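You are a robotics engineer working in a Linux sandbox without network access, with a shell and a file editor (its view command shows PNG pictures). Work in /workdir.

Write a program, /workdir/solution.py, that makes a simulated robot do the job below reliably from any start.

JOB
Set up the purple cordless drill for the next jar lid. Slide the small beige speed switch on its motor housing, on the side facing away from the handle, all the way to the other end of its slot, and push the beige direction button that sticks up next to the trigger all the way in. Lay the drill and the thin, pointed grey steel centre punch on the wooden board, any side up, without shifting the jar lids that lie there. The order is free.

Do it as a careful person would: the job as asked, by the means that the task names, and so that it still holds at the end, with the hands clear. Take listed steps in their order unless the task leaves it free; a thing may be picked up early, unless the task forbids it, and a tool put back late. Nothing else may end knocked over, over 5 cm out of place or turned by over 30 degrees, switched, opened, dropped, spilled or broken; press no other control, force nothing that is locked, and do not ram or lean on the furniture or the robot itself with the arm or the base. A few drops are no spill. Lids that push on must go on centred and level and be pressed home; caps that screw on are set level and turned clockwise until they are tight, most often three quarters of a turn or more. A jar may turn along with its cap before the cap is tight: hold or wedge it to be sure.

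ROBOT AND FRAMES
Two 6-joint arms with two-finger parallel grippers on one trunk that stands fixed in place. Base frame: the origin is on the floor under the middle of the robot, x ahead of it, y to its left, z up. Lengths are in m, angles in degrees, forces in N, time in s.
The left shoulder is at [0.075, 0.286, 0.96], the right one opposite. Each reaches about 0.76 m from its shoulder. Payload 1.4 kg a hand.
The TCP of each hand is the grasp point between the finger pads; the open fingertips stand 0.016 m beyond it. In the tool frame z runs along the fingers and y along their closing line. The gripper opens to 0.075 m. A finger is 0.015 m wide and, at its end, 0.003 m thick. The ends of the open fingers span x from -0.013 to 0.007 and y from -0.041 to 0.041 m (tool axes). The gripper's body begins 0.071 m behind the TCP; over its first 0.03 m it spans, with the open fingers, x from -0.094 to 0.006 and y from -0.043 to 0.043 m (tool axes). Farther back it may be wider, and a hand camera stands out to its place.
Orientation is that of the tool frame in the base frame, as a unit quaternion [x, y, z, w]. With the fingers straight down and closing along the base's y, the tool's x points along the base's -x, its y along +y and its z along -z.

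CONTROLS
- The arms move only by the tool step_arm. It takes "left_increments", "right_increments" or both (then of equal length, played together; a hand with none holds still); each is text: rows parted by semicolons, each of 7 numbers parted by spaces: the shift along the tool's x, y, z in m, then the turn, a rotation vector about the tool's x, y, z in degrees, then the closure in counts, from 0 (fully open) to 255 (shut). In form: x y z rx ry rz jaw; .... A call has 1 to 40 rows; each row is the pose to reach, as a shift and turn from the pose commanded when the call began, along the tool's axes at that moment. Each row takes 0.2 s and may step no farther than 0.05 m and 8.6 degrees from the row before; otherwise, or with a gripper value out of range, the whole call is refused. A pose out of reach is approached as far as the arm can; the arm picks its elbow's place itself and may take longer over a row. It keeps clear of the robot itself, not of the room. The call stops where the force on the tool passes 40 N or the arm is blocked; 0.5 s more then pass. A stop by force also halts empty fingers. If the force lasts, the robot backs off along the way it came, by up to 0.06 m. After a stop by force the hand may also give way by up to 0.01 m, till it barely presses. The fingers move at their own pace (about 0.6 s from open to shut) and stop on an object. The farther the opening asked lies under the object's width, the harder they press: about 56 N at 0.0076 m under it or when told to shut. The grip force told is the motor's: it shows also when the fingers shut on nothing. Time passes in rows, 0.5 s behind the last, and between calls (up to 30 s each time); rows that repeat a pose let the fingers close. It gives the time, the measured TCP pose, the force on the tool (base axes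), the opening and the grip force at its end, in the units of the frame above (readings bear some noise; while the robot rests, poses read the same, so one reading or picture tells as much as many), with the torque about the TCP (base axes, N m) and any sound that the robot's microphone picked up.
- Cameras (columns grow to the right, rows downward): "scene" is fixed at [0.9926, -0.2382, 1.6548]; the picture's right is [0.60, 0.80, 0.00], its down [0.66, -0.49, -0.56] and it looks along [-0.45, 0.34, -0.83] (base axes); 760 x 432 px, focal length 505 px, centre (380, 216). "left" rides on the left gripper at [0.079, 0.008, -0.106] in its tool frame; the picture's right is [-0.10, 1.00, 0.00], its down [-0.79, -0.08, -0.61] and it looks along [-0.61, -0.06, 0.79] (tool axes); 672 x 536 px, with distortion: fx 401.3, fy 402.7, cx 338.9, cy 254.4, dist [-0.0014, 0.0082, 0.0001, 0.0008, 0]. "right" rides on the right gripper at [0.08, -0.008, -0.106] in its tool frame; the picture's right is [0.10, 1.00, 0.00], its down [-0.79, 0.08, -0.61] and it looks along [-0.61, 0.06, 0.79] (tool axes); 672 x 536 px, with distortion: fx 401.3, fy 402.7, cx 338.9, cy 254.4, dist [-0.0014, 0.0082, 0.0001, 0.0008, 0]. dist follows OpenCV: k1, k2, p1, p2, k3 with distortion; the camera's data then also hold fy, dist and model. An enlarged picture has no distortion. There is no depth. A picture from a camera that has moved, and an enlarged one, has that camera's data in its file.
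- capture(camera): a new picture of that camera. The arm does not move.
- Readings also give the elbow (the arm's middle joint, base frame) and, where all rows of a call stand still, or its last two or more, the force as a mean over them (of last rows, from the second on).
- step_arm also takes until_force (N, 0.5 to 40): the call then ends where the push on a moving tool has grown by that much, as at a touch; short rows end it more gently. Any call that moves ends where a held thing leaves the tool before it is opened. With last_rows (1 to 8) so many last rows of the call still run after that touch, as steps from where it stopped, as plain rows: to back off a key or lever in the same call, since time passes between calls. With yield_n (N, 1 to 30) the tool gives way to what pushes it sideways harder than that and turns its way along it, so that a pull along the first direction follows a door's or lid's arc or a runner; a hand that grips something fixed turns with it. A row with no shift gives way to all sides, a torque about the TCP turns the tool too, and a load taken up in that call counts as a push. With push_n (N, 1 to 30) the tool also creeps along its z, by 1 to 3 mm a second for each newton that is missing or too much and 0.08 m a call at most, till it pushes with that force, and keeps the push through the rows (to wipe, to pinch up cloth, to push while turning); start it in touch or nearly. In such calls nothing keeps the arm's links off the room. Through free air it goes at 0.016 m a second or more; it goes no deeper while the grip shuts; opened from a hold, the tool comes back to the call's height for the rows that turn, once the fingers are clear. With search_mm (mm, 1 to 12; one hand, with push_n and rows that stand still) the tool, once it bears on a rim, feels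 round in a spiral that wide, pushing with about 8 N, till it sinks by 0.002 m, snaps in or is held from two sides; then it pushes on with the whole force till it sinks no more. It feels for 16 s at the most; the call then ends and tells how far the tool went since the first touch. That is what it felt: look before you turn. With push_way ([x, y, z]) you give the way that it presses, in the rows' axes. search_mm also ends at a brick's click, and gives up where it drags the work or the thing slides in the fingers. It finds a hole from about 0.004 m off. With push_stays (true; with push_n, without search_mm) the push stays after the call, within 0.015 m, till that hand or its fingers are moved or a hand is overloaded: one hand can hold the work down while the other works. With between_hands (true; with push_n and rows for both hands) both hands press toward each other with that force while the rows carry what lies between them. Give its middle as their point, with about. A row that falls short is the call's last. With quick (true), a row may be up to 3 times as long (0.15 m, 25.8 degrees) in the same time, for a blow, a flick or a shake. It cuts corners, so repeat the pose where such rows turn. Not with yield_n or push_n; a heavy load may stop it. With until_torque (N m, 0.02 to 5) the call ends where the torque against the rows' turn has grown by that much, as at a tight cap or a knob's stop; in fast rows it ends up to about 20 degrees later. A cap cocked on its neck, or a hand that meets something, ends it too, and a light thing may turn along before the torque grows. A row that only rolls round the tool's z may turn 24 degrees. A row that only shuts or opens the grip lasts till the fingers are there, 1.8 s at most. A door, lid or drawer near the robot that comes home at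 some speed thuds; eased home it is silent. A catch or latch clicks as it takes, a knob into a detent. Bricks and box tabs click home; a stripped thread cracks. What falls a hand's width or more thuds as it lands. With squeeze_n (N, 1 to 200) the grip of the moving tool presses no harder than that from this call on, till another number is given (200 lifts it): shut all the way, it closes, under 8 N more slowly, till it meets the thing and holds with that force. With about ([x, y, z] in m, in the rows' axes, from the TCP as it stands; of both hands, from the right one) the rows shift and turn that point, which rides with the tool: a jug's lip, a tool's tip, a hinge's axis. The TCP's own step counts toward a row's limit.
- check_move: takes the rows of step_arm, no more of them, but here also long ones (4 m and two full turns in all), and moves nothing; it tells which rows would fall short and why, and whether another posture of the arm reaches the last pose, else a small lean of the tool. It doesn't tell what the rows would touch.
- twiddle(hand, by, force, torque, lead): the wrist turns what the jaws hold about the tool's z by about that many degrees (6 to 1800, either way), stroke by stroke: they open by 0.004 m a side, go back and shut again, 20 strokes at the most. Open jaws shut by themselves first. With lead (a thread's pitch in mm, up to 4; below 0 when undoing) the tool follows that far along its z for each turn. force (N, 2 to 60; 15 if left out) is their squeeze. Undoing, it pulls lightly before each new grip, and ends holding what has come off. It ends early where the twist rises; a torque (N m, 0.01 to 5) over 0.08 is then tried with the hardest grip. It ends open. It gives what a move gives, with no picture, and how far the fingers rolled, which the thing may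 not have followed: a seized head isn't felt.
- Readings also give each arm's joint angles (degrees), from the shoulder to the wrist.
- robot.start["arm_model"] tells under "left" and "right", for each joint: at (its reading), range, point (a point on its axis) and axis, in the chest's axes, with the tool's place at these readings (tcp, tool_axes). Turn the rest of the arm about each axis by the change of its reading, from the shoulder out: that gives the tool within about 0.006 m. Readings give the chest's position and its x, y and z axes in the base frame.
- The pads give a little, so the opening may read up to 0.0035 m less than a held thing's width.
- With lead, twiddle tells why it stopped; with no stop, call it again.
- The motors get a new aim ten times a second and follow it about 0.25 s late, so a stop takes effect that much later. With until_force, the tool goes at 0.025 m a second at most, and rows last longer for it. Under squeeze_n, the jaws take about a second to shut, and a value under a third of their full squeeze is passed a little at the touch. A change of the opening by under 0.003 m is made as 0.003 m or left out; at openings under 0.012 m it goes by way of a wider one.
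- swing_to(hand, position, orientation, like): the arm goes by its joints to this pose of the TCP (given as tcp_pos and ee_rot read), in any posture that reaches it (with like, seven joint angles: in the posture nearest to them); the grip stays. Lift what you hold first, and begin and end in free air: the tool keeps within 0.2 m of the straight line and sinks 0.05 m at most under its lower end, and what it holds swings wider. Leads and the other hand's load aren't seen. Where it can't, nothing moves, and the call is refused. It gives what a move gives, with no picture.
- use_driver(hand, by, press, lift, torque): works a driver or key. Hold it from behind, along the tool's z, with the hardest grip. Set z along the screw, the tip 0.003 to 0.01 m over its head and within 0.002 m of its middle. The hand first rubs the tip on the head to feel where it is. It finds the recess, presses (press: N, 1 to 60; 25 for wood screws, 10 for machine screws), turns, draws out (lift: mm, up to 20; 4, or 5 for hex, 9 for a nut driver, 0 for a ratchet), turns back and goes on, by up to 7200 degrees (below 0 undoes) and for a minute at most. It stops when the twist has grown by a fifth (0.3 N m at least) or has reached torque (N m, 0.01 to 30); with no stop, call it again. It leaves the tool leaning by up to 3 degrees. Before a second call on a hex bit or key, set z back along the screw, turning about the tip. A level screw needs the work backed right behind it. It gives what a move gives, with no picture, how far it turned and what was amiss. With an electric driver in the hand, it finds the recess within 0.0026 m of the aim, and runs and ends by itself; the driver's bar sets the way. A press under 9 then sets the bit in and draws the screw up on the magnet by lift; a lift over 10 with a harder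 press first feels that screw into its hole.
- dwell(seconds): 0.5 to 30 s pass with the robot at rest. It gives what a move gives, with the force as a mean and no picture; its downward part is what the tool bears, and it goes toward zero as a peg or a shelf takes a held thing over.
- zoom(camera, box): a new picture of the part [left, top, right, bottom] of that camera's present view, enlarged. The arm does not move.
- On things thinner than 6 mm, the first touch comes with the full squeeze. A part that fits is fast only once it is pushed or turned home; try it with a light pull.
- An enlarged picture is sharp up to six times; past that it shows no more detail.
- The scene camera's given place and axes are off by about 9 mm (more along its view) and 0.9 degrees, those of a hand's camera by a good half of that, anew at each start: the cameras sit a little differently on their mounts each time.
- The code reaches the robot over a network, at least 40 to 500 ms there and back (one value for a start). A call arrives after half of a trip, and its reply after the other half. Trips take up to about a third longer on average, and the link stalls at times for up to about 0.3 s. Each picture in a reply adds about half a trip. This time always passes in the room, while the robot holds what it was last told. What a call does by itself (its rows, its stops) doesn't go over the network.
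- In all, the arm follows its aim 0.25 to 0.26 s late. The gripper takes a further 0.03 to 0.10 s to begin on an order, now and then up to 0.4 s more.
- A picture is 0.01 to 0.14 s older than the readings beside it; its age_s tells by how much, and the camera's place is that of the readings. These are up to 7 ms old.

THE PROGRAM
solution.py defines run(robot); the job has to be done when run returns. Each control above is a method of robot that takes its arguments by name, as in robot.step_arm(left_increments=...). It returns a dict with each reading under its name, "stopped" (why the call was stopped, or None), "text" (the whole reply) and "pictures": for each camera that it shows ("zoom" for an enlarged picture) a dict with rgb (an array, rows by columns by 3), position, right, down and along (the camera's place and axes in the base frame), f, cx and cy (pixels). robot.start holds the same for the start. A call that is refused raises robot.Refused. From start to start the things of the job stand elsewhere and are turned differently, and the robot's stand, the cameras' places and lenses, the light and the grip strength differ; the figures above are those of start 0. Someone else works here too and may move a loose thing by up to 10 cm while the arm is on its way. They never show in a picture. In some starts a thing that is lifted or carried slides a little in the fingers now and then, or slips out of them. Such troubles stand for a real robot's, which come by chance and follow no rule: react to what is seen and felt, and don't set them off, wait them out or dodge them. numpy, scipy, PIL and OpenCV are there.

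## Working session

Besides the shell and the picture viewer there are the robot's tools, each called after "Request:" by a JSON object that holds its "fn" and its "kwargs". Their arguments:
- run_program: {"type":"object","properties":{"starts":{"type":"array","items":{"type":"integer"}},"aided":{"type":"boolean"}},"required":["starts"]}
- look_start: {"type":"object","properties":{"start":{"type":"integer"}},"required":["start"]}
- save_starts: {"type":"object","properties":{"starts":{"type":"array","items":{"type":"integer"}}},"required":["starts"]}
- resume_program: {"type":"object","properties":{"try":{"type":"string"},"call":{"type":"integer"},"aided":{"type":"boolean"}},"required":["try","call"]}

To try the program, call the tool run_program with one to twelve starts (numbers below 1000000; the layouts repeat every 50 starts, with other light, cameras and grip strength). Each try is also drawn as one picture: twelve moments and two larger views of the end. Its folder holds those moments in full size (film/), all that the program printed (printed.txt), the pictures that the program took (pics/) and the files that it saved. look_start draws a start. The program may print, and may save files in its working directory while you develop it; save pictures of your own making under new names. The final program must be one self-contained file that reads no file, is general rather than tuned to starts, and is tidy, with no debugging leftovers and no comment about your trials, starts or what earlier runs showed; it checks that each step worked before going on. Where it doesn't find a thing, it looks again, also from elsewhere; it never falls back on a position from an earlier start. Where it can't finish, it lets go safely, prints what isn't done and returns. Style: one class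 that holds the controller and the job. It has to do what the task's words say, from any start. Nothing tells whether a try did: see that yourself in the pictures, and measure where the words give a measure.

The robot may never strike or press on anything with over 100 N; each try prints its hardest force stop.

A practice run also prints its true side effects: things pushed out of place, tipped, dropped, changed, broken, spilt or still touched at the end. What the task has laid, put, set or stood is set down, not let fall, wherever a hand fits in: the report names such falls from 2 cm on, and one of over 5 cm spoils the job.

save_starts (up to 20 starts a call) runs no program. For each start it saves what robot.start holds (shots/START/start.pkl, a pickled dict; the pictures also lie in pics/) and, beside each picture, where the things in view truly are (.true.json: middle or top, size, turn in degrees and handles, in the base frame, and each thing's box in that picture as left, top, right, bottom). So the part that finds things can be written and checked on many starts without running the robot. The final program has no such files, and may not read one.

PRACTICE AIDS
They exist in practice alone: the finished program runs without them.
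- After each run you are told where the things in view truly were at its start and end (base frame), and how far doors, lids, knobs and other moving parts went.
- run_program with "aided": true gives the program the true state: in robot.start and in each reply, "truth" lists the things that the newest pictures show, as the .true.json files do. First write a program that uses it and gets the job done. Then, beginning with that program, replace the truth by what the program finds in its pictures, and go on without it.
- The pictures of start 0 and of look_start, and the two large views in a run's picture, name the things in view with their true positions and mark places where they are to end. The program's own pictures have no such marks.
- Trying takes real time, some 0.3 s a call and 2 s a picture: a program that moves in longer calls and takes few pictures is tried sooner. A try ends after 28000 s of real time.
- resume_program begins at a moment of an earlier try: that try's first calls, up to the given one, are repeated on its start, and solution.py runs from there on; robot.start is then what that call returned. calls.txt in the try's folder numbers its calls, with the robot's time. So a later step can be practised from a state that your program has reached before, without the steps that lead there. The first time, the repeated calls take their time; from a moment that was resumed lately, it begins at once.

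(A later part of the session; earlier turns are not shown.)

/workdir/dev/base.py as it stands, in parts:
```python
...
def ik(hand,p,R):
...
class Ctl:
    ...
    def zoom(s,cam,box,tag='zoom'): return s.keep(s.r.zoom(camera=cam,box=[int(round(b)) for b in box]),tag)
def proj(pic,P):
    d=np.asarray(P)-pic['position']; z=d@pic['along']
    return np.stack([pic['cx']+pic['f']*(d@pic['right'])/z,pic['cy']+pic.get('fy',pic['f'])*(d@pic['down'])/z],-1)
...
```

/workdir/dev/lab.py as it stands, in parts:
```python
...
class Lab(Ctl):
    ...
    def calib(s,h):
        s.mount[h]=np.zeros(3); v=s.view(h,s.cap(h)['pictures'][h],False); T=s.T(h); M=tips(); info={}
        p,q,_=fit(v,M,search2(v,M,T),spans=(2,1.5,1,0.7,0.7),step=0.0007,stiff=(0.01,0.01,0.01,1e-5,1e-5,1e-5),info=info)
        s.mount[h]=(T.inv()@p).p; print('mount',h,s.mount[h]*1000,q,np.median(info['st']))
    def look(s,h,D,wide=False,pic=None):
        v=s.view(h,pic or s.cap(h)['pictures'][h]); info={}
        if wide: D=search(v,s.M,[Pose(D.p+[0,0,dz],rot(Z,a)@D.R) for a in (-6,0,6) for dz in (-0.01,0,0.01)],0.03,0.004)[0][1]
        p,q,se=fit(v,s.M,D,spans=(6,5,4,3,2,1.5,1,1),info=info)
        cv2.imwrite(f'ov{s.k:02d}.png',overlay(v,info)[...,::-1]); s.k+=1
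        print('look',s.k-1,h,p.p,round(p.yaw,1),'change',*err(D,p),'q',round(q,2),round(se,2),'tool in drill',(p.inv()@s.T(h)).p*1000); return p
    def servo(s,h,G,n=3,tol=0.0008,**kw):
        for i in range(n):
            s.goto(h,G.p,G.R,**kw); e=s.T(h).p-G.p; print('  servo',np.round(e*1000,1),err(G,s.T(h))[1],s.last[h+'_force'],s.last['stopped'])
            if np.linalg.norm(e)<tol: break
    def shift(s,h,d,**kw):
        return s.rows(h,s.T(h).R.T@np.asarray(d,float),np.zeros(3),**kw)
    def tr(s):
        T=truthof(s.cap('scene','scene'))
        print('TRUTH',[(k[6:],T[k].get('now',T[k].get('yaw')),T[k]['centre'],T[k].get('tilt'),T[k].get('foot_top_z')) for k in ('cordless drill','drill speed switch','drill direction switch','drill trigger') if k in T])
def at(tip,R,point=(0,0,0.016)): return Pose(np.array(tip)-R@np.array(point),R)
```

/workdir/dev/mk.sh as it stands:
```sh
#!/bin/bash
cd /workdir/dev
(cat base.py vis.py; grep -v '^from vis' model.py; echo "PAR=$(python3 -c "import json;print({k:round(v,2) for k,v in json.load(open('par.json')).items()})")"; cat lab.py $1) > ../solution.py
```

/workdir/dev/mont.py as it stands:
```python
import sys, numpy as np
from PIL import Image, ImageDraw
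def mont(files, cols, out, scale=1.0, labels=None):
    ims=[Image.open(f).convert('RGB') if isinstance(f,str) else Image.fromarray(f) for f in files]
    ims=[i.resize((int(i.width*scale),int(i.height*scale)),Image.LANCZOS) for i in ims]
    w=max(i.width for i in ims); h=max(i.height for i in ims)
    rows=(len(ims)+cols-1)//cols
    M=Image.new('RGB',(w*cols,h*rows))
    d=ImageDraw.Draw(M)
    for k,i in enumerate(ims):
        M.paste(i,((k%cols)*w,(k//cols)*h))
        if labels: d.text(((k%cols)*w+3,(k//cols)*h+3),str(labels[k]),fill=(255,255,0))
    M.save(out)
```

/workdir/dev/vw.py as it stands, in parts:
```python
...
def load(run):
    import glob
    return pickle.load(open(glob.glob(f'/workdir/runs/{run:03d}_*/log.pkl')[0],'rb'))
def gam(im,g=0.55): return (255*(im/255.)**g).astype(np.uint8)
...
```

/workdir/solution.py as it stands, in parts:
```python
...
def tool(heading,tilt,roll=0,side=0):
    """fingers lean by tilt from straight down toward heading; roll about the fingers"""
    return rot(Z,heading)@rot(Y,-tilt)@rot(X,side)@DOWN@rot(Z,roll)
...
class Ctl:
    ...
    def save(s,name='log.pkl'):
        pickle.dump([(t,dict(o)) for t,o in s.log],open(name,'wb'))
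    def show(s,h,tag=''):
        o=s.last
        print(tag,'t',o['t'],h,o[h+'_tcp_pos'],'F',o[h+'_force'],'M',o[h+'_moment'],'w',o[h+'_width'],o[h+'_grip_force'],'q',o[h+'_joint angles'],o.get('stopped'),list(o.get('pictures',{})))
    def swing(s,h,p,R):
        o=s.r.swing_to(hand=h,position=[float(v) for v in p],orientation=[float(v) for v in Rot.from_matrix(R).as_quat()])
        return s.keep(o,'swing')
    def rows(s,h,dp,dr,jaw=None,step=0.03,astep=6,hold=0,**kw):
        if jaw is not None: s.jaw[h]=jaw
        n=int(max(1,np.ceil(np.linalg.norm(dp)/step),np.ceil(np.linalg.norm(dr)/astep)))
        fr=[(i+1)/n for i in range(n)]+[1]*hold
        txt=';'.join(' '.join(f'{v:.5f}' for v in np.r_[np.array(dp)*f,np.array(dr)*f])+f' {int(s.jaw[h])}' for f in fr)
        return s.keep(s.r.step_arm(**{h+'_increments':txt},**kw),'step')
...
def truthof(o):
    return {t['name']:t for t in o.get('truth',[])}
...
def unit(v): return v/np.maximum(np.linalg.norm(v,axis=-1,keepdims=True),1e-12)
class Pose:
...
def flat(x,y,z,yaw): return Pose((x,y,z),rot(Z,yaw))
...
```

```bash
cd /workdir; head -32 runs/007_start23/printed.txt | cut -c1-220; cd dev; python3 -c "
from vw import *
d='../runs/007_start23/'
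import glob
z=sorted(glob.glob(d+'pics/*zoom.png'))
mont([d+'ov01.png',d+'ov03.png']+z[1:3],2,'../view/a.png',0.8)"
```

```text
mount right [-3.6972  8.3162 -2.9777] 0.5544554455445545 0.2565778669688461
look 0 right [ 0.4181 -0.1892  0.7871] 92.9 change [3.4 5.6 4.1] [ 3.4  3.6 -3.2] q 0.52 0.92 tool in drill [ 32.4394 130.2685  83.4542]
  servo [-0.2 -0.5  0.8] [ 0.5 -0.3  0.2] [-3.4, 0.1, 2.6] None
  servo [0.4 0.7 1.2] [-0.  -0.3 -0. ] [-1.2, 1.8, 1.0] None
  servo [ 0.9 -0.3  0.2] [ 0.  -0.2  0.2] [-1.3, -0.2, 2.3] None
look 1 right [ 0.4183 -0.1877  0.7877] 92.9 change [ 1.4 -0.2  0.7] [-0.6 -0.1 -0. ] q 0.53 0.84 tool in drill [ 30.2863 115.0037  43.8059]
  servo [-1.   1.  12.1] [-0.2  0.2 -0. ] [-1.1, 0.6, 2.4] None
  servo [-1.   1.  12.1] [-0.2  0.2 -0. ] [-0.5, 1.2, 3.0] None
  servo [-1.   1.  12.1] [-0.2  0.2 -0. ] [-0.3, 1.4, 1.0] None
  servo [-1.   1.  12.1] [-0.2  0.2 -0. ] [-0.5, 1.3, 2.3] None
  servo [-1.   1.  12.1] [-0.2  0.2 -0. ] [-2.4, 0.0, 1.9] None
look 2 right [ 0.4183 -0.1873  0.7888] 92.2 change [0.3 0.  1. ] [-0.6  0.3 -0.7] q 0.53 0.79 tool in drill [ 30.4817 110.7972  25.374 ]
touch t 19.0 right [0.3078, -0.1615, 0.8114] F [3.0, 2.2, -1.4] M [0.02, 0.01, 0.0] w 0.0 42.6 q [36.7, 4.1, 0.0, 145.4, 5.2, 109.8, 28.0] stopped in row 4 (right hand): the force on the tool changed by as much as was as
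t: 19.0
left_tcp_pos: [0.2523, 0.5034, 1.0481]
left_ee_rot: [-0.259, 0.962, 0.026, 0.082]
left_force: [0.4, 0.6, -0.2]
left_moment: [0.02, 0.02, 0.01]
look 3 right [ 0.4176 -0.1851  0.7886] 92.7 change [ 2.3  0.6 -0. ] [-0.1 -0.1  0.5] q 0.54 0.75 tool in drill [ 27.2003 109.3632  20.7925]
TRUTH [('ss drill', 90.0, [0.412, -0.188, 0.793], 90, [0.76, 0.826]), ('speed switch', 0.0, [0.322, -0.174, 0.793], None, None), ('direction switch', 0.004, [0.383, -0.182, 0.797], None, None), ('trigger', -0.0, [0.401, 
back t 21.2 right [0.3076, -0.1613, 0.8114] F [3.1, 1.3, -1.3] M [-0.02, -0.03, 0.06] w 0.0 41.9 q [36.7, 4.1, 0.0, 145.5, 5.1, 109.8, 28.0] None []
slide t 22.5 right [0.3074, -0.1635, 0.8123] F [1.1, 3.5, -0.4] M [-0.01, 0.01, -0.06] w 0.0 42.3 q [36.4, 3.5, 0.0, 145.8, 5.1, 109.7, 27.8] None []
look 4 right [ 0.418  -0.1866  0.7887] 92.4 change [-1.5 -0.4 -0. ] [ 0.   0.  -0.3] q 0.53 0.74 tool in drill [ 26.0731 110.3948  21.492 ]
[('drill speed switch', 0.0, [0.322, -0.174, 0.793], None), ('cordless drill', None, [0.412, -0.188, 0.793], 90.0)]
slide t 24.5 right [0.3068, -0.1676, 0.8128] F [1.1, 2.4, -1.8] M [-0.04, -0.01, -0.07] w 0.0 42.7 q [35.7, 2.9, 0.0, 146.4, 5.1, 109.5, 27.3] None []
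look 5 right [ 0.4179 -0.1866  0.7882] 92.5 change [-0.   0.1 -0.5] [ 0.  -0.   0.1] q 0.51 0.73 tool in drill [ 22.1209 111.0183  22.1392]
[('drill speed switch', 0.0, [0.322, -0.174, 0.793], None), ('cordless drill', None, [0.412, -0.188, 0.793], 90.0)]
slide t 26.3 right [0.3063, -0.1727, 0.8133] F [1.9, 2.2, -0.1] M [-0.04, 0.03, -0.09] w 0.0 42.0 q [34.8, 2.2, 0.0, 147.0, 5.0, 109.1, 26.3] None []
look 6 right [ 0.4174 -0.1865  0.7875] 92.5 change [ 0.2  0.5 -0.6] [ 0.  0. -0.] q 0.55 0.71 tool in drill [ 16.8083 111.2879  22.8977]
[('drill speed switch', 0.0, [0.322, -0.174, 0.793], None), ('cordless drill', None, [0.412, -0.188, 0.793], 90.0)]
slide t 28.3 right [0.3067, -0.1764, 0.8123] F [1.4, 3.9, -0.1] M [-0.03, 0.03, -0.09] w 0.0 42.1 q [34.0, 2.0, 0.0, 147.6, 4.4, 108.7, 25.6] None []
look 7 right [ 0.4174 -0.1865  0.7874] 92.6 change [ 0.  -0.  -0.2] [-0.1 -0.1  0.1] q 0.56 0.7 tool in drill [ 13.3628 110.9503  22.0987]
```

View /workdir/view/a.png

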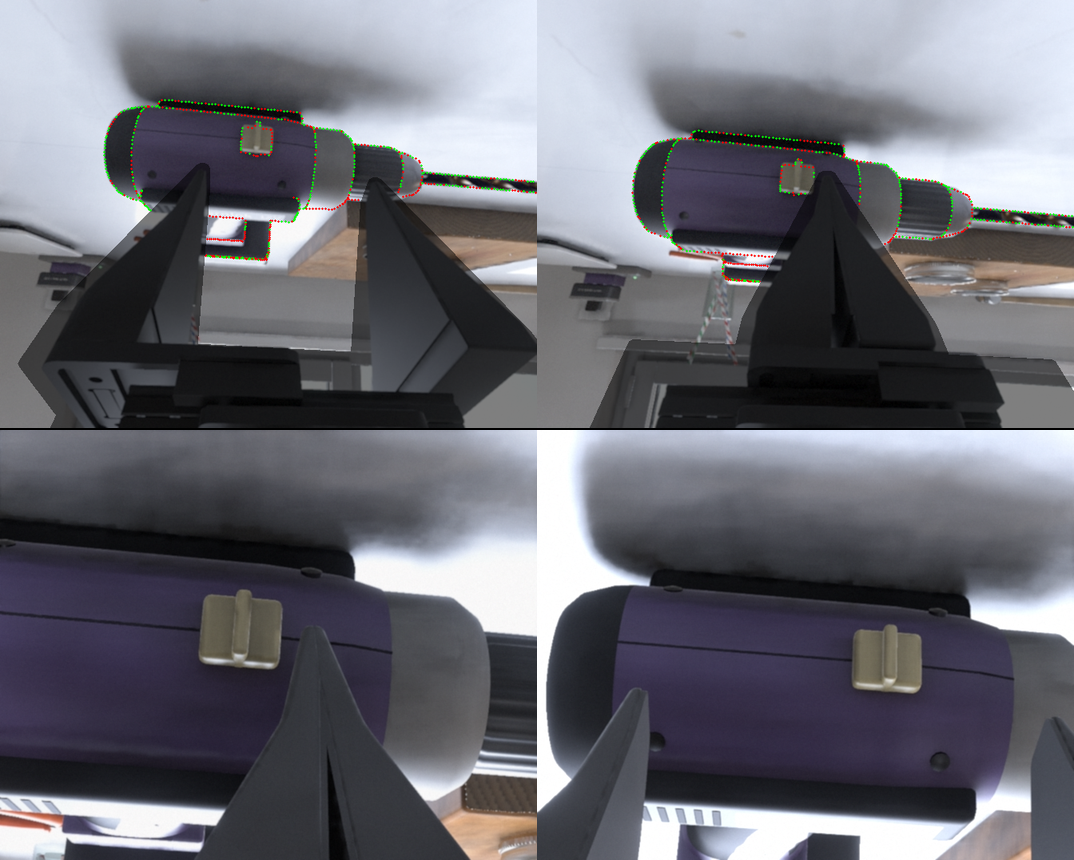

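```bash
cd /workdir/dev; python3 -c "
from vw import *
L=load(7)
for i,(t,o) in enumerate(L[:20]):
    ex=[l for l in o['text'].split('\n') if not l.startswith(('left_','right_','chest','t:'))]
    print(i,t,ex, list(o.get('pictures',{})))
"
```

```text
0 start [] ['scene', 'right', 'left']
1 swing [] []
2 swing [] []
3 cap ['taken'] ['right']
4 swing [] []
5 cap ['taken'] ['right']
6 step ["right joints allow a turn about the tool's z of: [90.0, -160.0]"] []
7 step ["right joints allow a turn about the tool's z of: [90.0, -160.0]"] []
8 step ["right joints allow a turn about the tool's z of: [90.0, -160.0]"] []
9 cap ['taken'] ['right']
10 step ["right joints allow a turn about the tool's z of: [90.0, -160.0]"] []
11 step ["right hand out of reach, approached as far as the arm can: row 2 (row 2: the arm would meet the robot's body; short by 0.01 m and 0.0 degrees)", "right joints allow a turn about the tool's z of: [90.0, -160.0]"] []
12 step ["right hand out of reach, approached as far as the arm can: row 1 (row 1: the arm would meet the robot's body; short by 0.012 m and 0.0 degrees)", "right joints allow a turn about the tool's z of: [90.0, -160.0]"] []
13 step ["right hand out of reach, approached as far as the arm can: row 1 (row 1: the arm would meet the robot's body; short by 0.013 m and 0.0 degrees)", "right joints allow a turn about the tool's z of: [90.0, -160.0]"] []
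14 step ["right hand out of reach, approached as far as the arm can: row 1 (row 1: the arm would meet the robot's body; short by 0.012 m and 0.0 degrees)", "right joints allow a turn about the tool's z of: [90.0, -160.0]"] []
15 step ["right hand out of reach, approached as far as the arm can: row 1 (row 1: the arm would meet the robot's body; short by 0.012 m and 0.0 degrees)", "right joints allow a turn about the tool's z of: [90.0, -160.0]"] []
16 cap ['taken'] ['right']
17 zoom ['2.40 times; it has an f, cx and cy of its own'] ['zoom']
18 step ["right joints allow a turn about the tool's z of: [90.0, -160.0]", "stopped in row 4 (right hand): the force on the tool changed by as much as was asked; the commanded pose now lies on the row's line, as far along as the tool got"] []
19 cap ['taken'] ['right']
```

```bash
cd /workdir
cd dev; sed -i "s/print('  servo',np.round(e\*1000,1),err(G,s.T(h))\[1\],s.last\[h+'_force'\],s.last\['stopped'\])/print('  servo',np.round(e*1000,1),err(G,s.T(h))[1],s.last[h+'_force'],s.last['stopped'],'REACH' if 'out of reach' in s.last['text'] else '')/" lab.py
cat >> lab.py <<'E'
def edge_pose(x,tilt,gap,along=0.012):
    """tool pose in the drill frame with the sloped finger edge `gap` off the housing"""
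    R=tool(-90,tilt); n=R@unit(np.array([-28,0,22.3])); e=unit(np.array([-22.3,0,-28]))
    return at(np.array([x,0.0605,0])-n*(0.0283+gap),R,np.array([-0.0061,0,0.016])+along*e)
def brief(o): return [(k[6:12],v.get('now',v.get('yaw')),v['centre']) for k,v in truthof(o).items() if k in ('cordless drill','drill speed switch','drill direction switch','drill trigger')]
E
cat > e5.py <<'E'
def run(robot):
    c=Lab(robot); h='right'
    T=truthof(robot.start); d=T['cordless drill']; D=flat(*d['centre'],d['yaw'])
    c.swing('left',(0.25,0.5,1.05),tool(30,10))
    c.swing(h,(0.33,-0.40,0.90),tool(0,0)); c.calib(h)
    G=D@Pose((0,0,0.06))@edge_pose(0.033,20,0.01); c.swing(h,G.p,G.R); D=c.look(h,D,True)
    c.rows(h,[0,0,0],[0,0,0],jaw=255)
    c.servo(h,D@edge_pose(0.033,20,0.008,0.016)); D=c.look(h,D)
    c.servo(h,D@edge_pose(0.033,20,0.001,0.016)); D=c.look(h,D); print(edge_pose(0.033,20,0.001,0.016).p)
    c.zoom(h,[200,120,480,340])
    for i in range(7):
        c.shift(h,D.R@[-0.004,0,0],step=0.002); c.show(h,'slide'); D=c.look(h,D); print(brief(c.last))
    c.shift(h,D.R@[0.003,0.01,0.01]); c.shift(h,D.R@[0,0.0,0.06]); D=c.look(h,D); c.zoom(h,[200,20,480,240])
    R=tool(-90,10); B=np.array([0.0064,0.029,0.026])
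    c.servo(h,D@at(B+[0,0,0.03],R)); D=c.look(h,D)
    c.servo(h,D@at(B+[0,0,0.005],R)); D=c.look(h,D)
    for i in range(7):
        c.shift(h,[0,0,-0.003],step=0.0015); c.show(h,'push'); D=c.look(h,D); print(brief(c.last))
    c.shift(h,[0,0,0.06]); D=c.look(h,D);c.zoom(h,[200,20,480,240])
    c.tr(); c.save()
E
./mk.sh e5.py
```

```text
(no output)
```

Request:
{"fn": "run_program", "kwargs": {"starts": [23], "aided": true}}

```text
start 23: the program ran to its end; ended at 54 s after 59 calls; force stops 0; side effects: none; picture: runs/008_start23/film.png
truly, at the start (base frame, m): drill speed switch middle [0.322, -0.174, 0.793], slid to 0.0 (shut 0.0, open 0.009); drill direction switch middle [0.383, -0.182, 0.797], slid to 0.004 (shut -0.004, open 0.004); cordless drill middle [0.412, -0.188, 0.793], turned 90.0 degrees; backing board top [0.734, 0.053, 0.793], turned 179.0 degrees; centre punch middle [0.491, 0.295, 0.765], turned 123.0 degrees; pine backing board middle [0.684, 0.053, 0.776], turned 179.0 degrees; drill chuck middle [0.351, -0.091, 0.793], turned to -0.0 degrees (shut 0.0, open 360.0); drill trigger middle [0.401, -0.165, 0.793], slid to -0.0 (shut 0.0, open 0.007); battery pack middle [0.509, -0.194, 0.793], turned 90.0 degrees; screw band middle [0.526, -0.007, 0.801], turned -106.0 degrees; pilot-holed jar lid middle [0.526, -0.007, 0.796], turned -106.0 degrees; screw band middle [0.62, 0.095, 0.801], turned -120.0 degrees; drilled jar lid middle [0.62, 0.095, 0.796], turned -120.0 degrees
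truly, at the end (base frame, m): drill speed switch middle [0.323, -0.184, 0.793], slid to 0.0 (shut 0.0, open 0.009); drill direction switch middle [0.385, -0.189, 0.789], slid to -0.004 (shut -0.004, open 0.004); cordless drill middle [0.414, -0.193, 0.793], turned 93.0 degrees; backing board top [0.734, 0.053, 0.793], turned 179.0 degrees; centre punch middle [0.491, 0.295, 0.765], turned 123.0 degrees; pine backing board middle [0.684, 0.053, 0.776], turned 179.0 degrees; drill trigger middle [0.402, -0.17, 0.793], slid to -0.0 (shut 0.0, open 0.007); drill chuck middle [0.349, -0.099, 0.793], turned to -0.0 degrees (shut 0.0, open 360.0); battery pack middle [0.511, -0.194, 0.793], turned 93.0 degrees; screw band middle [0.526, -0.007, 0.801], turned -106.0 degrees; pilot-holed jar lid middle [0.526, -0.007, 0.796], turned -106.0 degrees; clippers handle middle [0.713, -0.3, 0.765], turned to 20.0 degrees (shut 0.0, open 20.0); screw band middle [0.62, 0.095, 0.801], turned -120.0 degrees; drilled jar lid middle [0.62, 0.095, 0.796], turned -120.0 degrees; wire clippers middle [0.749, -0.312, 0.765], turned 70.0 degrees; oval chalkboard sticker middle [0.533, 0.569, 0.761], turned -94.0 degrees
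truly, parts that move: drill speed switch slides from 0 (shut) to 9 (open) mm: 0 at the start, 0 to 0.2 on the way, 0 at the end; drill direction switch slides from -4 (shut) to 4 (open) mm: 4 at the start, -4 to 4 on the way, -4 at the end; drill chuck turns from 0 (shut) to 360 (open) degrees: -0 at the start, -0 to -0 on the way, -0 at the end; drill trigger slides from 0 (shut) to 7 (open) mm: -0 at the start, -0 to -0 on the way, -0 at the end; clippers handle turns from 0 (shut) to 20 (open) degrees: 20 at the start, 20 to 20 on the way, 20 at the end
 right [ 0.4163 -0.1938  0.7892] 97.0 change [-0.2 -0.1  0. ] [-0.1  0.   0. ] q 0.6 0.61 tool in drill [ 4.9684 32.6636 44.2234]
[('speed ', 0.0, [0.323, -0.184, 0.793]), ('direct', 0.0039, [0.385, -0.189, 0.797]), ('ss dri', 93.0, [0.414, -0.193, 0.793]), ('trigge', -0.0, [0.402, -0.17, 0.793])]
push t 44.8 right [0.3837, -0.1909, 0.8336] F [-1.4, -0.1, 5.9] M [-0.06, 0.02, 0.01] w 0.0 39.3 q [19.1, 24.1, 0.0, 108.8, 38.4, 93.8, 11.1] None []
look 16 right [ 0.4162 -0.1937  0.789 ] 97.0 change [ 0.2  0.1 -0.2] [ 0. -0.  0.] q 0.62 0.61 tool in drill [ 5.1002 32.6714 44.2803]
[('speed ', 0.0, [0.323, -0.184, 0.793]), ('direct', 0.0038, [0.385, -0.189, 0.797]), ('ss dri', 93.0, [0.414, -0.193, 0.793]), ('trigge', -0.0, [0.402, -0.17, 0.793])]
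push t 46.6 right [0.3837, -0.1909, 0.8271] F [0.5, 0.2, 4.1] M [0.01, 0.11, -0.01] w 0.0 39.1 q [19.0, 24.9, 0.0, 109.4, 37.2, 93.8, 11.1] None []
look 17 right [ 0.4164 -0.1937  0.789 ] 97.0 change [-0.  -0.2  0. ] [ 0.1  0.  -0. ] q 0.71 0.58 tool in drill [ 5.3704 32.8533 37.7098]
[('speed ', 0.0, [0.323, -0.184, 0.793]), ('direct', -0.0029, [0.385, -0.189, 0.79]), ('ss dri', 93.0, [0.414, -0.193, 0.793]), ('trigge', -0.0, [0.402, -0.17, 0.793])]
push t 48.5 right [0.3837, -0.1907, 0.827] F [0.0, -0.4, 5.9] M [0.05, -0.02, -0.03] w 0.0 39.4 q [19.1, 24.9, 0.0, 109.4, 37.1, 93.8, 11.1] None []
look 18 right [ 0.4163 -0.1934  0.7889] 97.0 change [ 0.3  0.1 -0.1] [-0.  0.  0.] q 0.68 0.58 tool in drill [ 5.2869 32.7489 37.7694]
[('speed ', 0.0, [0.323, -0.184, 0.793]), ('direct', -0.003, [0.385, -0.189, 0.79]), ('ss dri', 93.0, [0.414, -0.193, 0.793]), ('trigge', -0.0, [0.402, -0.17, 0.793])]
push t 50.4 right [0.3838, -0.1909, 0.8268] F [-0.9, 0.7, 9.0] M [0.0, 0.03, -0.05] w 0.0 39.4 q [19.0, 25.0, 0.0, 109.4, 37.1, 93.8, 11.1] None []
look 19 right [ 0.4165 -0.1937  0.7887] 97.0 change [-0.3 -0.1 -0.2] [ 0.1  0.  -0. ] q 0.7 0.58 tool in drill [ 5.3425 32.814  37.685 ]
[('speed ', 0.0, [0.323, -0.184, 0.793]), ('direct', -0.003, [0.385, -0.189, 0.79]), ('ss dri', 93.0, [0.414, -0.193, 0.793]), ('trigge', -0.0, [0.402, -0.17, 0.793])]
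look 20 right [ 0.4158 -0.1948  0.7894] 97.1 change [-1.   0.8  0.6] [-0.3 -0.1  0.1] q 0.57 0.65 tool in drill [ 4.9487 35.2978 79.3287]
TRUTH [('ss drill', 93.0, [0.414, -0.193, 0.793], 90, [0.76, 0.826]), ('speed switch', 0.0, [0.323, -0.184, 0.793], None, None), ('direction switch', -0.004, [0.385, -0.189, 0.789], None, None), ('trigger', -0.0, [0.402, -0.17, 0.793], None, None)]
```

```bash
cd /workdir; cat runs/008_start23/printed.txt | cut -c1-200 | sed 's/ M \[.*//'
```

```text
mount right [-3.6972  8.3162 -2.9777] 0.5544554455445545 0.2565778669688461
look 0 right [ 0.4172 -0.1858  0.7861] 93.9 change [-1.5  3.   3.1] [ 3.9  2.7 -2.2] q 0.5 0.88 tool in drill [ 35.167  119.6805  73.8122]
  servo [1.7 1.4 5.4] [-0.2 -1.   0.1] [-1.2, 1.6, 3.3] None 
  servo [-1.1 -0.8 -1.5] [ 0.3  0.3 -0.2] [-0.2, 0.3, 1.6] None 
  servo [-1.1 -0.8 -1.8] [ 0.3  0.4 -0.1] [0.5, 1.9, 0.0] None 
look 1 right [ 0.4178 -0.1833  0.7887] 93.7 change [ 2.3 -0.6  2.8] [-2.1 -0.2 -0.1] q 0.52 0.55 tool in drill [ 29.7777 112.6988   8.6991]
  servo [0.  0.7 2.3] [-0.3  0.3  0.1] [1.2, 1.0, 4.7] None 
  servo [-0.1  1.   2.2] [-0.4  0.3  0.1] [0.9, 2.0, 4.8] None 
  servo [-0.7  1.1  1. ] [-0.1 -0.2 -0.1] [-0.2, 0.3, 6.9] None 
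look 2 right [ 0.4178 -0.1832  0.79  ] 93.8 change [0.1 0.  1.4] [-1.1  0.2  0.1] q 0.55 0.58 tool in drill [ 34.1355 104.9828   8.8587]
[0.033  0.1046 0.0071]
slide t 16.5 right [0.3112, -0.1571, 0.7972] F [-0.9, 2.5, 3.9]
look 3 right [ 0.4182 -0.1843  0.7902] 93.5 change [-1.1 -0.2  0.1] [-0.   0.1 -0.3] q 0.59 0.58 tool in drill [ 33.1662 105.2153   7.6208]
[('speed ', -0.0, [0.322, -0.174, 0.793]), ('direct', 0.004, [0.383, -0.182, 0.797]), ('ss dri', 90.0, [0.412, -0.188, 0.793]), ('trigge', -0.0, [0.401, -0.165, 0.793])]
slide t 18.2 right [0.3106, -0.1587, 0.7963] F [-0.1, 4.4, 6.2]
look 4 right [ 0.4181 -0.1844  0.7898] 93.4 change [-0.1  0.  -0.3] [-0. -0. -0.] q 0.61 0.57 tool in drill [ 31.7045 105.9047   6.9888]
[('speed ', 0.0, [0.322, -0.174, 0.793]), ('direct', 0.004, [0.383, -0.182, 0.797]), ('ss dri', 90.0, [0.412, -0.188, 0.793]), ('trigge', -0.0, [0.401, -0.165, 0.793])]
slide t 19.9 right [0.3105, -0.1592, 0.7962] F [-1.8, 3.8, 3.7]
look 5 right [ 0.4183 -0.1848  0.7899] 93.5 change [-0.4 -0.1 -0. ] [-0.1  0.   0.1] q 0.59 0.58 tool in drill [ 31.8208 106.0376   7.0154]
[('speed ', 0.0, [0.322, -0.174, 0.793]), ('direct', 0.004, [0.383, -0.182, 0.797]), ('ss dri', 90.0, [0.412, -0.188, 0.793]), ('trigge', -0.0, [0.401, -0.165, 0.793])]
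slide t 21.6 right [0.3105, -0.1606, 0.7959] F [-3.2, 4.5, 5.2]
look 6 right [ 0.4183 -0.1849  0.79  ] 93.4 change [-0.1 -0.1  0.1] [-0.   0.1 -0.2] q 0.55 0.56 tool in drill [ 30.2309 106.2758   6.631 ]
[('speed ', 0.0, [0.322, -0.174, 0.793]), ('direct', 0.004, [0.383, -0.182, 0.797]), ('ss dri', 90.0, [0.412, -0.188, 0.793]), ('trigge', -0.0, [0.401, -0.165, 0.793])]
slide t 23.4 right [0.3103, -0.1616, 0.7957] F [-0.7, 4.4, 4.3]
look 7 right [ 0.4184 -0.1851  0.7898] 93.5 change [-0.2 -0.1 -0.2] [-0.1  0.   0.1] q 0.55 0.56 tool in drill [ 29.6568 106.5233   6.7348]
[('speed ', 0.0, [0.322, -0.174, 0.793]), ('direct', 0.004, [0.383, -0.182, 0.797]), ('ss dri', 90.0, [0.412, -0.188, 0.793]), ('trigge', -0.0, [0.401, -0.165, 0.793])]
slide t 25.2 right [0.3104, -0.167, 0.7958] F [0.2, 3.9, 1.5]
look 8 right [ 0.4189 -0.1858  0.7893] 94.1 change [-0.7 -0.4 -0.5] [ 0.  -0.1  0.6] q 0.59 0.55 tool in drill [ 26.1378 106.9151   6.9675]
[('speed ', 0.0001, [0.323, -0.176, 0.793]), ('direct', 0.004, [0.384, -0.184, 0.797]), ('ss dri', 90.0, [0.413, -0.189, 0.793]), ('trigge', -0.0, [0.402, -0.166, 0.793])]
slide t 26.9 right [0.311, -0.1714, 0.7956] F [0.1, 3.5, 0.9]
look 9 right [ 0.4198 -0.1877  0.7892] 95.6 change [-2.  -0.8 -0.2] [ 0.  -0.   1.5] q 0.55 0.54 tool in drill [ 26.4336 106.8236   6.7142]
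[('speed ', 0.0002, [0.324, -0.181, 0.793]), ('direct', 0.004, [0.385, -0.186, 0.797]), ('ss dri', 92.0, [0.415, -0.191, 0.793]), ('trigge', -0.0, [0.403, -0.169, 0.793])]
look 10 right [ 0.4178 -0.1898  0.7883] 97.0 change [-1.8  2.2 -1. ] [ 0.4 -0.3  1.4] q 0.65 0.69 tool in drill [ 20.472  115.2624  71.0749]
  servo [0.6 1.5 5.7] [ 0.1 -1.   0.3] [-5.9, -2.1, -1.2] None 
  servo [ 0.6 -0.3 -1.3] [-0.1  0.2  0.1] [1.0, 0.7, 0.1] None 
  servo [ 0.6 -0.7 -1.3] [-0.1  0.2  0.1] [-0.5, -0.6, 0.0] None 
look 11 right [ 0.4162 -0.1949  0.79  ] 97.1 change [-4.9  2.2  1.5] [-0.2 -0.6  0.2] q 0.64 0.61 tool in drill [11.4362 28.7068 68.9406]
  servo [2.4 1.3 4.7] [ 0.  -0.7 -0. ] [1.9, 2.3, 1.9] None 
  servo [-0.7 -0.4 -1.2] [0.1 0.3 0.1] [0.4, 0.5, 1.5] None 
  servo [-1.3 -0.7 -2.5] [-0.2  0.3 -0.3] [1.6, 1.6, 1.1] None 
look 12 right [ 0.4163 -0.1941  0.7893] 97.0 change [ 0.8 -0.2 -0.8] [ 0.2 -0.  -0.1] q 0.58 0.61 tool in drill [ 5.1307 33.5127 44.8954]
push t 39.5 right [0.3837, -0.1913, 0.834] F [-3.7, -0.8, 1.2]
look 13 right [ 0.4162 -0.1939  0.7893] 97.0 change [0.2 0.1 0.1] [-0.   0.1 -0. ] q 0.56 0.61 tool in drill [ 4.9359 32.7017 44.3721]
[('speed ', 0.0001, [0.323, -0.184, 0.793]), ('direct', 0.004, [0.385, -0.189, 0.797]), ('ss dri', 93.0, [0.414, -0.193, 0.793]), ('trigge', -0.0, [0.402, -0.17, 0.793])]
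push t 41.2 right [0.3837, -0.1909, 0.8339] F [-1.6, -0.4, 3.0]
look 14 right [ 0.4162 -0.1937  0.7891] 97.0 change [ 0.3  0.  -0.2] [ 0.1 -0.   0. ] q 0.59 0.61 tool in drill [ 5.1235 32.6998 44.4379]
[('speed ', 0.0, [0.323, -0.184, 0.793]), ('direct', 0.004, [0.385, -0.189, 0.797]), ('ss dri', 93.0, [0.414, -0.193, 0.793]), ('trigge', -0.0, [0.402, -0.17, 0.793])]
push t 43.0 right [0.3838, -0.1912, 0.8337] F [-2.7, -0.7, 3.7]
look 15 right [ 0.4163 -0.1938  0.7892] 97.0 change [-0.2 -0.1  0. ] [-0.1  0.   0. ] q 0.6 0.61 tool in drill [ 4.9684 32.6636 44.2234]
[('speed ', 0.0, [0.323, -0.184, 0.793]), ('direct', 0.0039, [0.385, -0.189, 0.797]), ('ss dri', 93.0, [0.414, -0.193, 0.793]), ('trigge', -0.0, [0.402, -0.17, 0.793])]
push t 44.8 right [0.3837, -0.1909, 0.8336] F [-1.4, -0.1, 5.9]
look 16 right [ 0.4162 -0.1937  0.789 ] 97.0 change [ 0.2  0.1 -0.2] [ 0. -0.  0.] q 0.62 0.61 tool in drill [ 5.1002 32.6714 44.2803]
[('speed ', 0.0, [0.323, -0.184, 0.793]), ('direct', 0.0038, [0.385, -0.189, 0.797]), ('ss dri', 93.0, [0.414, -0.193, 0.793]), ('trigge', -0.0, [0.402, -0.17, 0.793])]
push t 46.6 right [0.3837, -0.1909, 0.8271] F [0.5, 0.2, 4.1]
look 17 right [ 0.4164 -0.1937  0.789 ] 97.0 change [-0.  -0.2  0. ] [ 0.1  0.  -0. ] q 0.71 0.58 tool in drill [ 5.3704 32.8533 37.7098]
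[('speed ', 0.0, [0.323, -0.184, 0.793]), ('direct', -0.0029, [0.385, -0.189, 0.79]), ('ss dri', 93.0, [0.414, -0.193, 0.793]), ('trigge', -0.0, [0.402, -0.17, 0.793])]
push t 48.5 right [0.3837, -0.1907, 0.827] F [0.0, -0.4, 5.9]
look 18 right [ 0.4163 -0.1934  0.7889] 97.0 change [ 0.3  0.1 -0.1] [-0.  0.  0.] q 0.68 0.58 tool in drill [ 5.2869 32.7489 37.7694]
[('speed ', 0.0, [0.323, -0.184, 0.793]), ('direct', -0.003, [0.385, -0.189, 0.79]), ('ss dri', 93.0, [0.414, -0.193, 0.793]), ('trigge', -0.0, [0.402, -0.17, 0.793])]
push t 50.4 right [0.3838, -0.1909, 0.8268] F [-0.9, 0.7, 9.0]
look 19 right [ 0.4165 -0.1937  0.7887] 97.0 change [-0.3 -0.1 -0.2] [ 0.1  0.  -0. ] q 0.7 0.58 tool in drill [ 5.3425 32.814  37.685 ]
[('speed ', 0.0, [0.323, -0.184, 0.793]), ('direct', -0.003, [0.385, -0.189, 0.79]), ('ss dri', 93.0, [0.414, -0.193, 0.793]), ('trigge', -0.0, [0.402, -0.17, 0.793])]
look 20 right [ 0.4158 -0.1948  0.7894] 97.1 change [-1.   0.8  0.6] [-0.3 -0.1  0.1] q 0.57 0.65 tool in drill [ 4.9487 35.2978 79.3287]
TRUTH [('ss drill', 93.0, [0.414, -0.193, 0.793], 90, [0.76, 0.826]), ('speed switch', 0.0, [0.323, -0.184, 0.793], None, None), ('direction switch', -0.004, [0.385, -0.189, 0.789], None, None), ('tri
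```

```bash
cd /workdir
cd dev; python3 -c "
from base import *
from vis import Pose,flat
for c in [(0.707,-0.195),(0.672,-0.231),(0.637,-0.195)]:
  D=flat(*c,0.793,135); print(c)
  for side in (0,10,20,30):
    row=[]
    for tilt in (20,25,30,35,40,45,50,55):
        R=tool(-102,tilt,0,-side); G=D@Pose((-0.009,-0.027,-0.005),R)
        q=ik('right',G.p+[0,0,0.0],G.R); q2=ik('right',G.p+[0,0,0.03],G.R)
        row.append('%s/%s'%('---' if q is None else int(q[6]*1000),'---' if q2 is None else int(q2[6]*1000)))
    print(side,row)
for tilt in (30,35,40,45,50,55):
    print(tilt,(Pose((-0.009,-0.027,-0.005),tool(-102,tilt,0,-15))(np.array([0.085,-0.008,-0.115]))*1000).round())
"; cat > t5.py <<'E'
from vw import *
s=pickle.load(open('../shots/16/start.pkl','rb'))
ims=[]
for st in (16,6):
    s=pickle.load(open(f'../shots/{st}/start.pkl','rb')); pic=s['pictures']['scene']; im=cv2.resize(gam(pic['rgb']),None,fx=2,fy=2,interpolation=cv2.INTER_CUBIC)
    C=np.array([[x,y,z] for x in (-0.06,0.15) for y in (-0.4,0.4) for z in (0.843,0.893)])
    uv=(proj(pic,C)*2).astype(int)
    for i in range(8):
        for b in (1,2,4):
            if not i&b: cv2.line(im,tuple(uv[i]),tuple(uv[i|b]),(255,0,0),1)
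    ims.append(im[:640,:1100])
mont(ims,1,'../view/a.png',0.8)
E
python3 t5.py
```

```text
(0.707, -0.195)
0 ['---/---', '---/---', '---/---', '---/---', '---/---', '---/---', '---/---', '504/505']
10 ['---/---', '---/---', '---/---', '---/---', '---/---', '---/---', '505/507', '490/491']
20 ['---/---', '---/---', '---/---', '---/---', '---/---', '512/514', '497/498', '483/484']
30 ['---/---', '---/---', '---/---', '---/---', '---/---', '510/511', '495/496', '482/482']
(0.672, -0.231)
0 ['---/---', '---/---', '---/---', '---/---', '515/---', '498/501', '482/484', '467/468']
10 ['---/---', '---/---', '---/---', '---/---', '498/502', '482/484', '466/468', '452/453']
20 ['---/---', '---/---', '---/---', '504/508', '487/490', '471/473', '456/458', '443/443']
30 ['---/---', '---/---', '515/---', '498/500', '482/484', '467/468', '453/454', '440/440']
(0.637, -0.195)
0 ['---/---', '---/---', '---/---', '502/505', '483/487', '466/469', '449/451', '434/435']
10 ['---/---', '---/---', '506/510', '487/491', '469/473', '452/455', '436/438', '421/422']
20 ['---/---', '516/---', '497/500', '478/482', '461/464', '444/447', '429/430', '415/415']
30 ['---/---', '510/513', '492/495', '475/477', '458/460', '443/444', '428/429', '415/415']
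30 [40. 96. 50.]
35 [ 41. 100.  39.]
40 [ 41. 103.  27.]
45 [ 42. 105.  15.]
50 [ 42. 107.   3.]
55 [ 42. 107. -10.]
```

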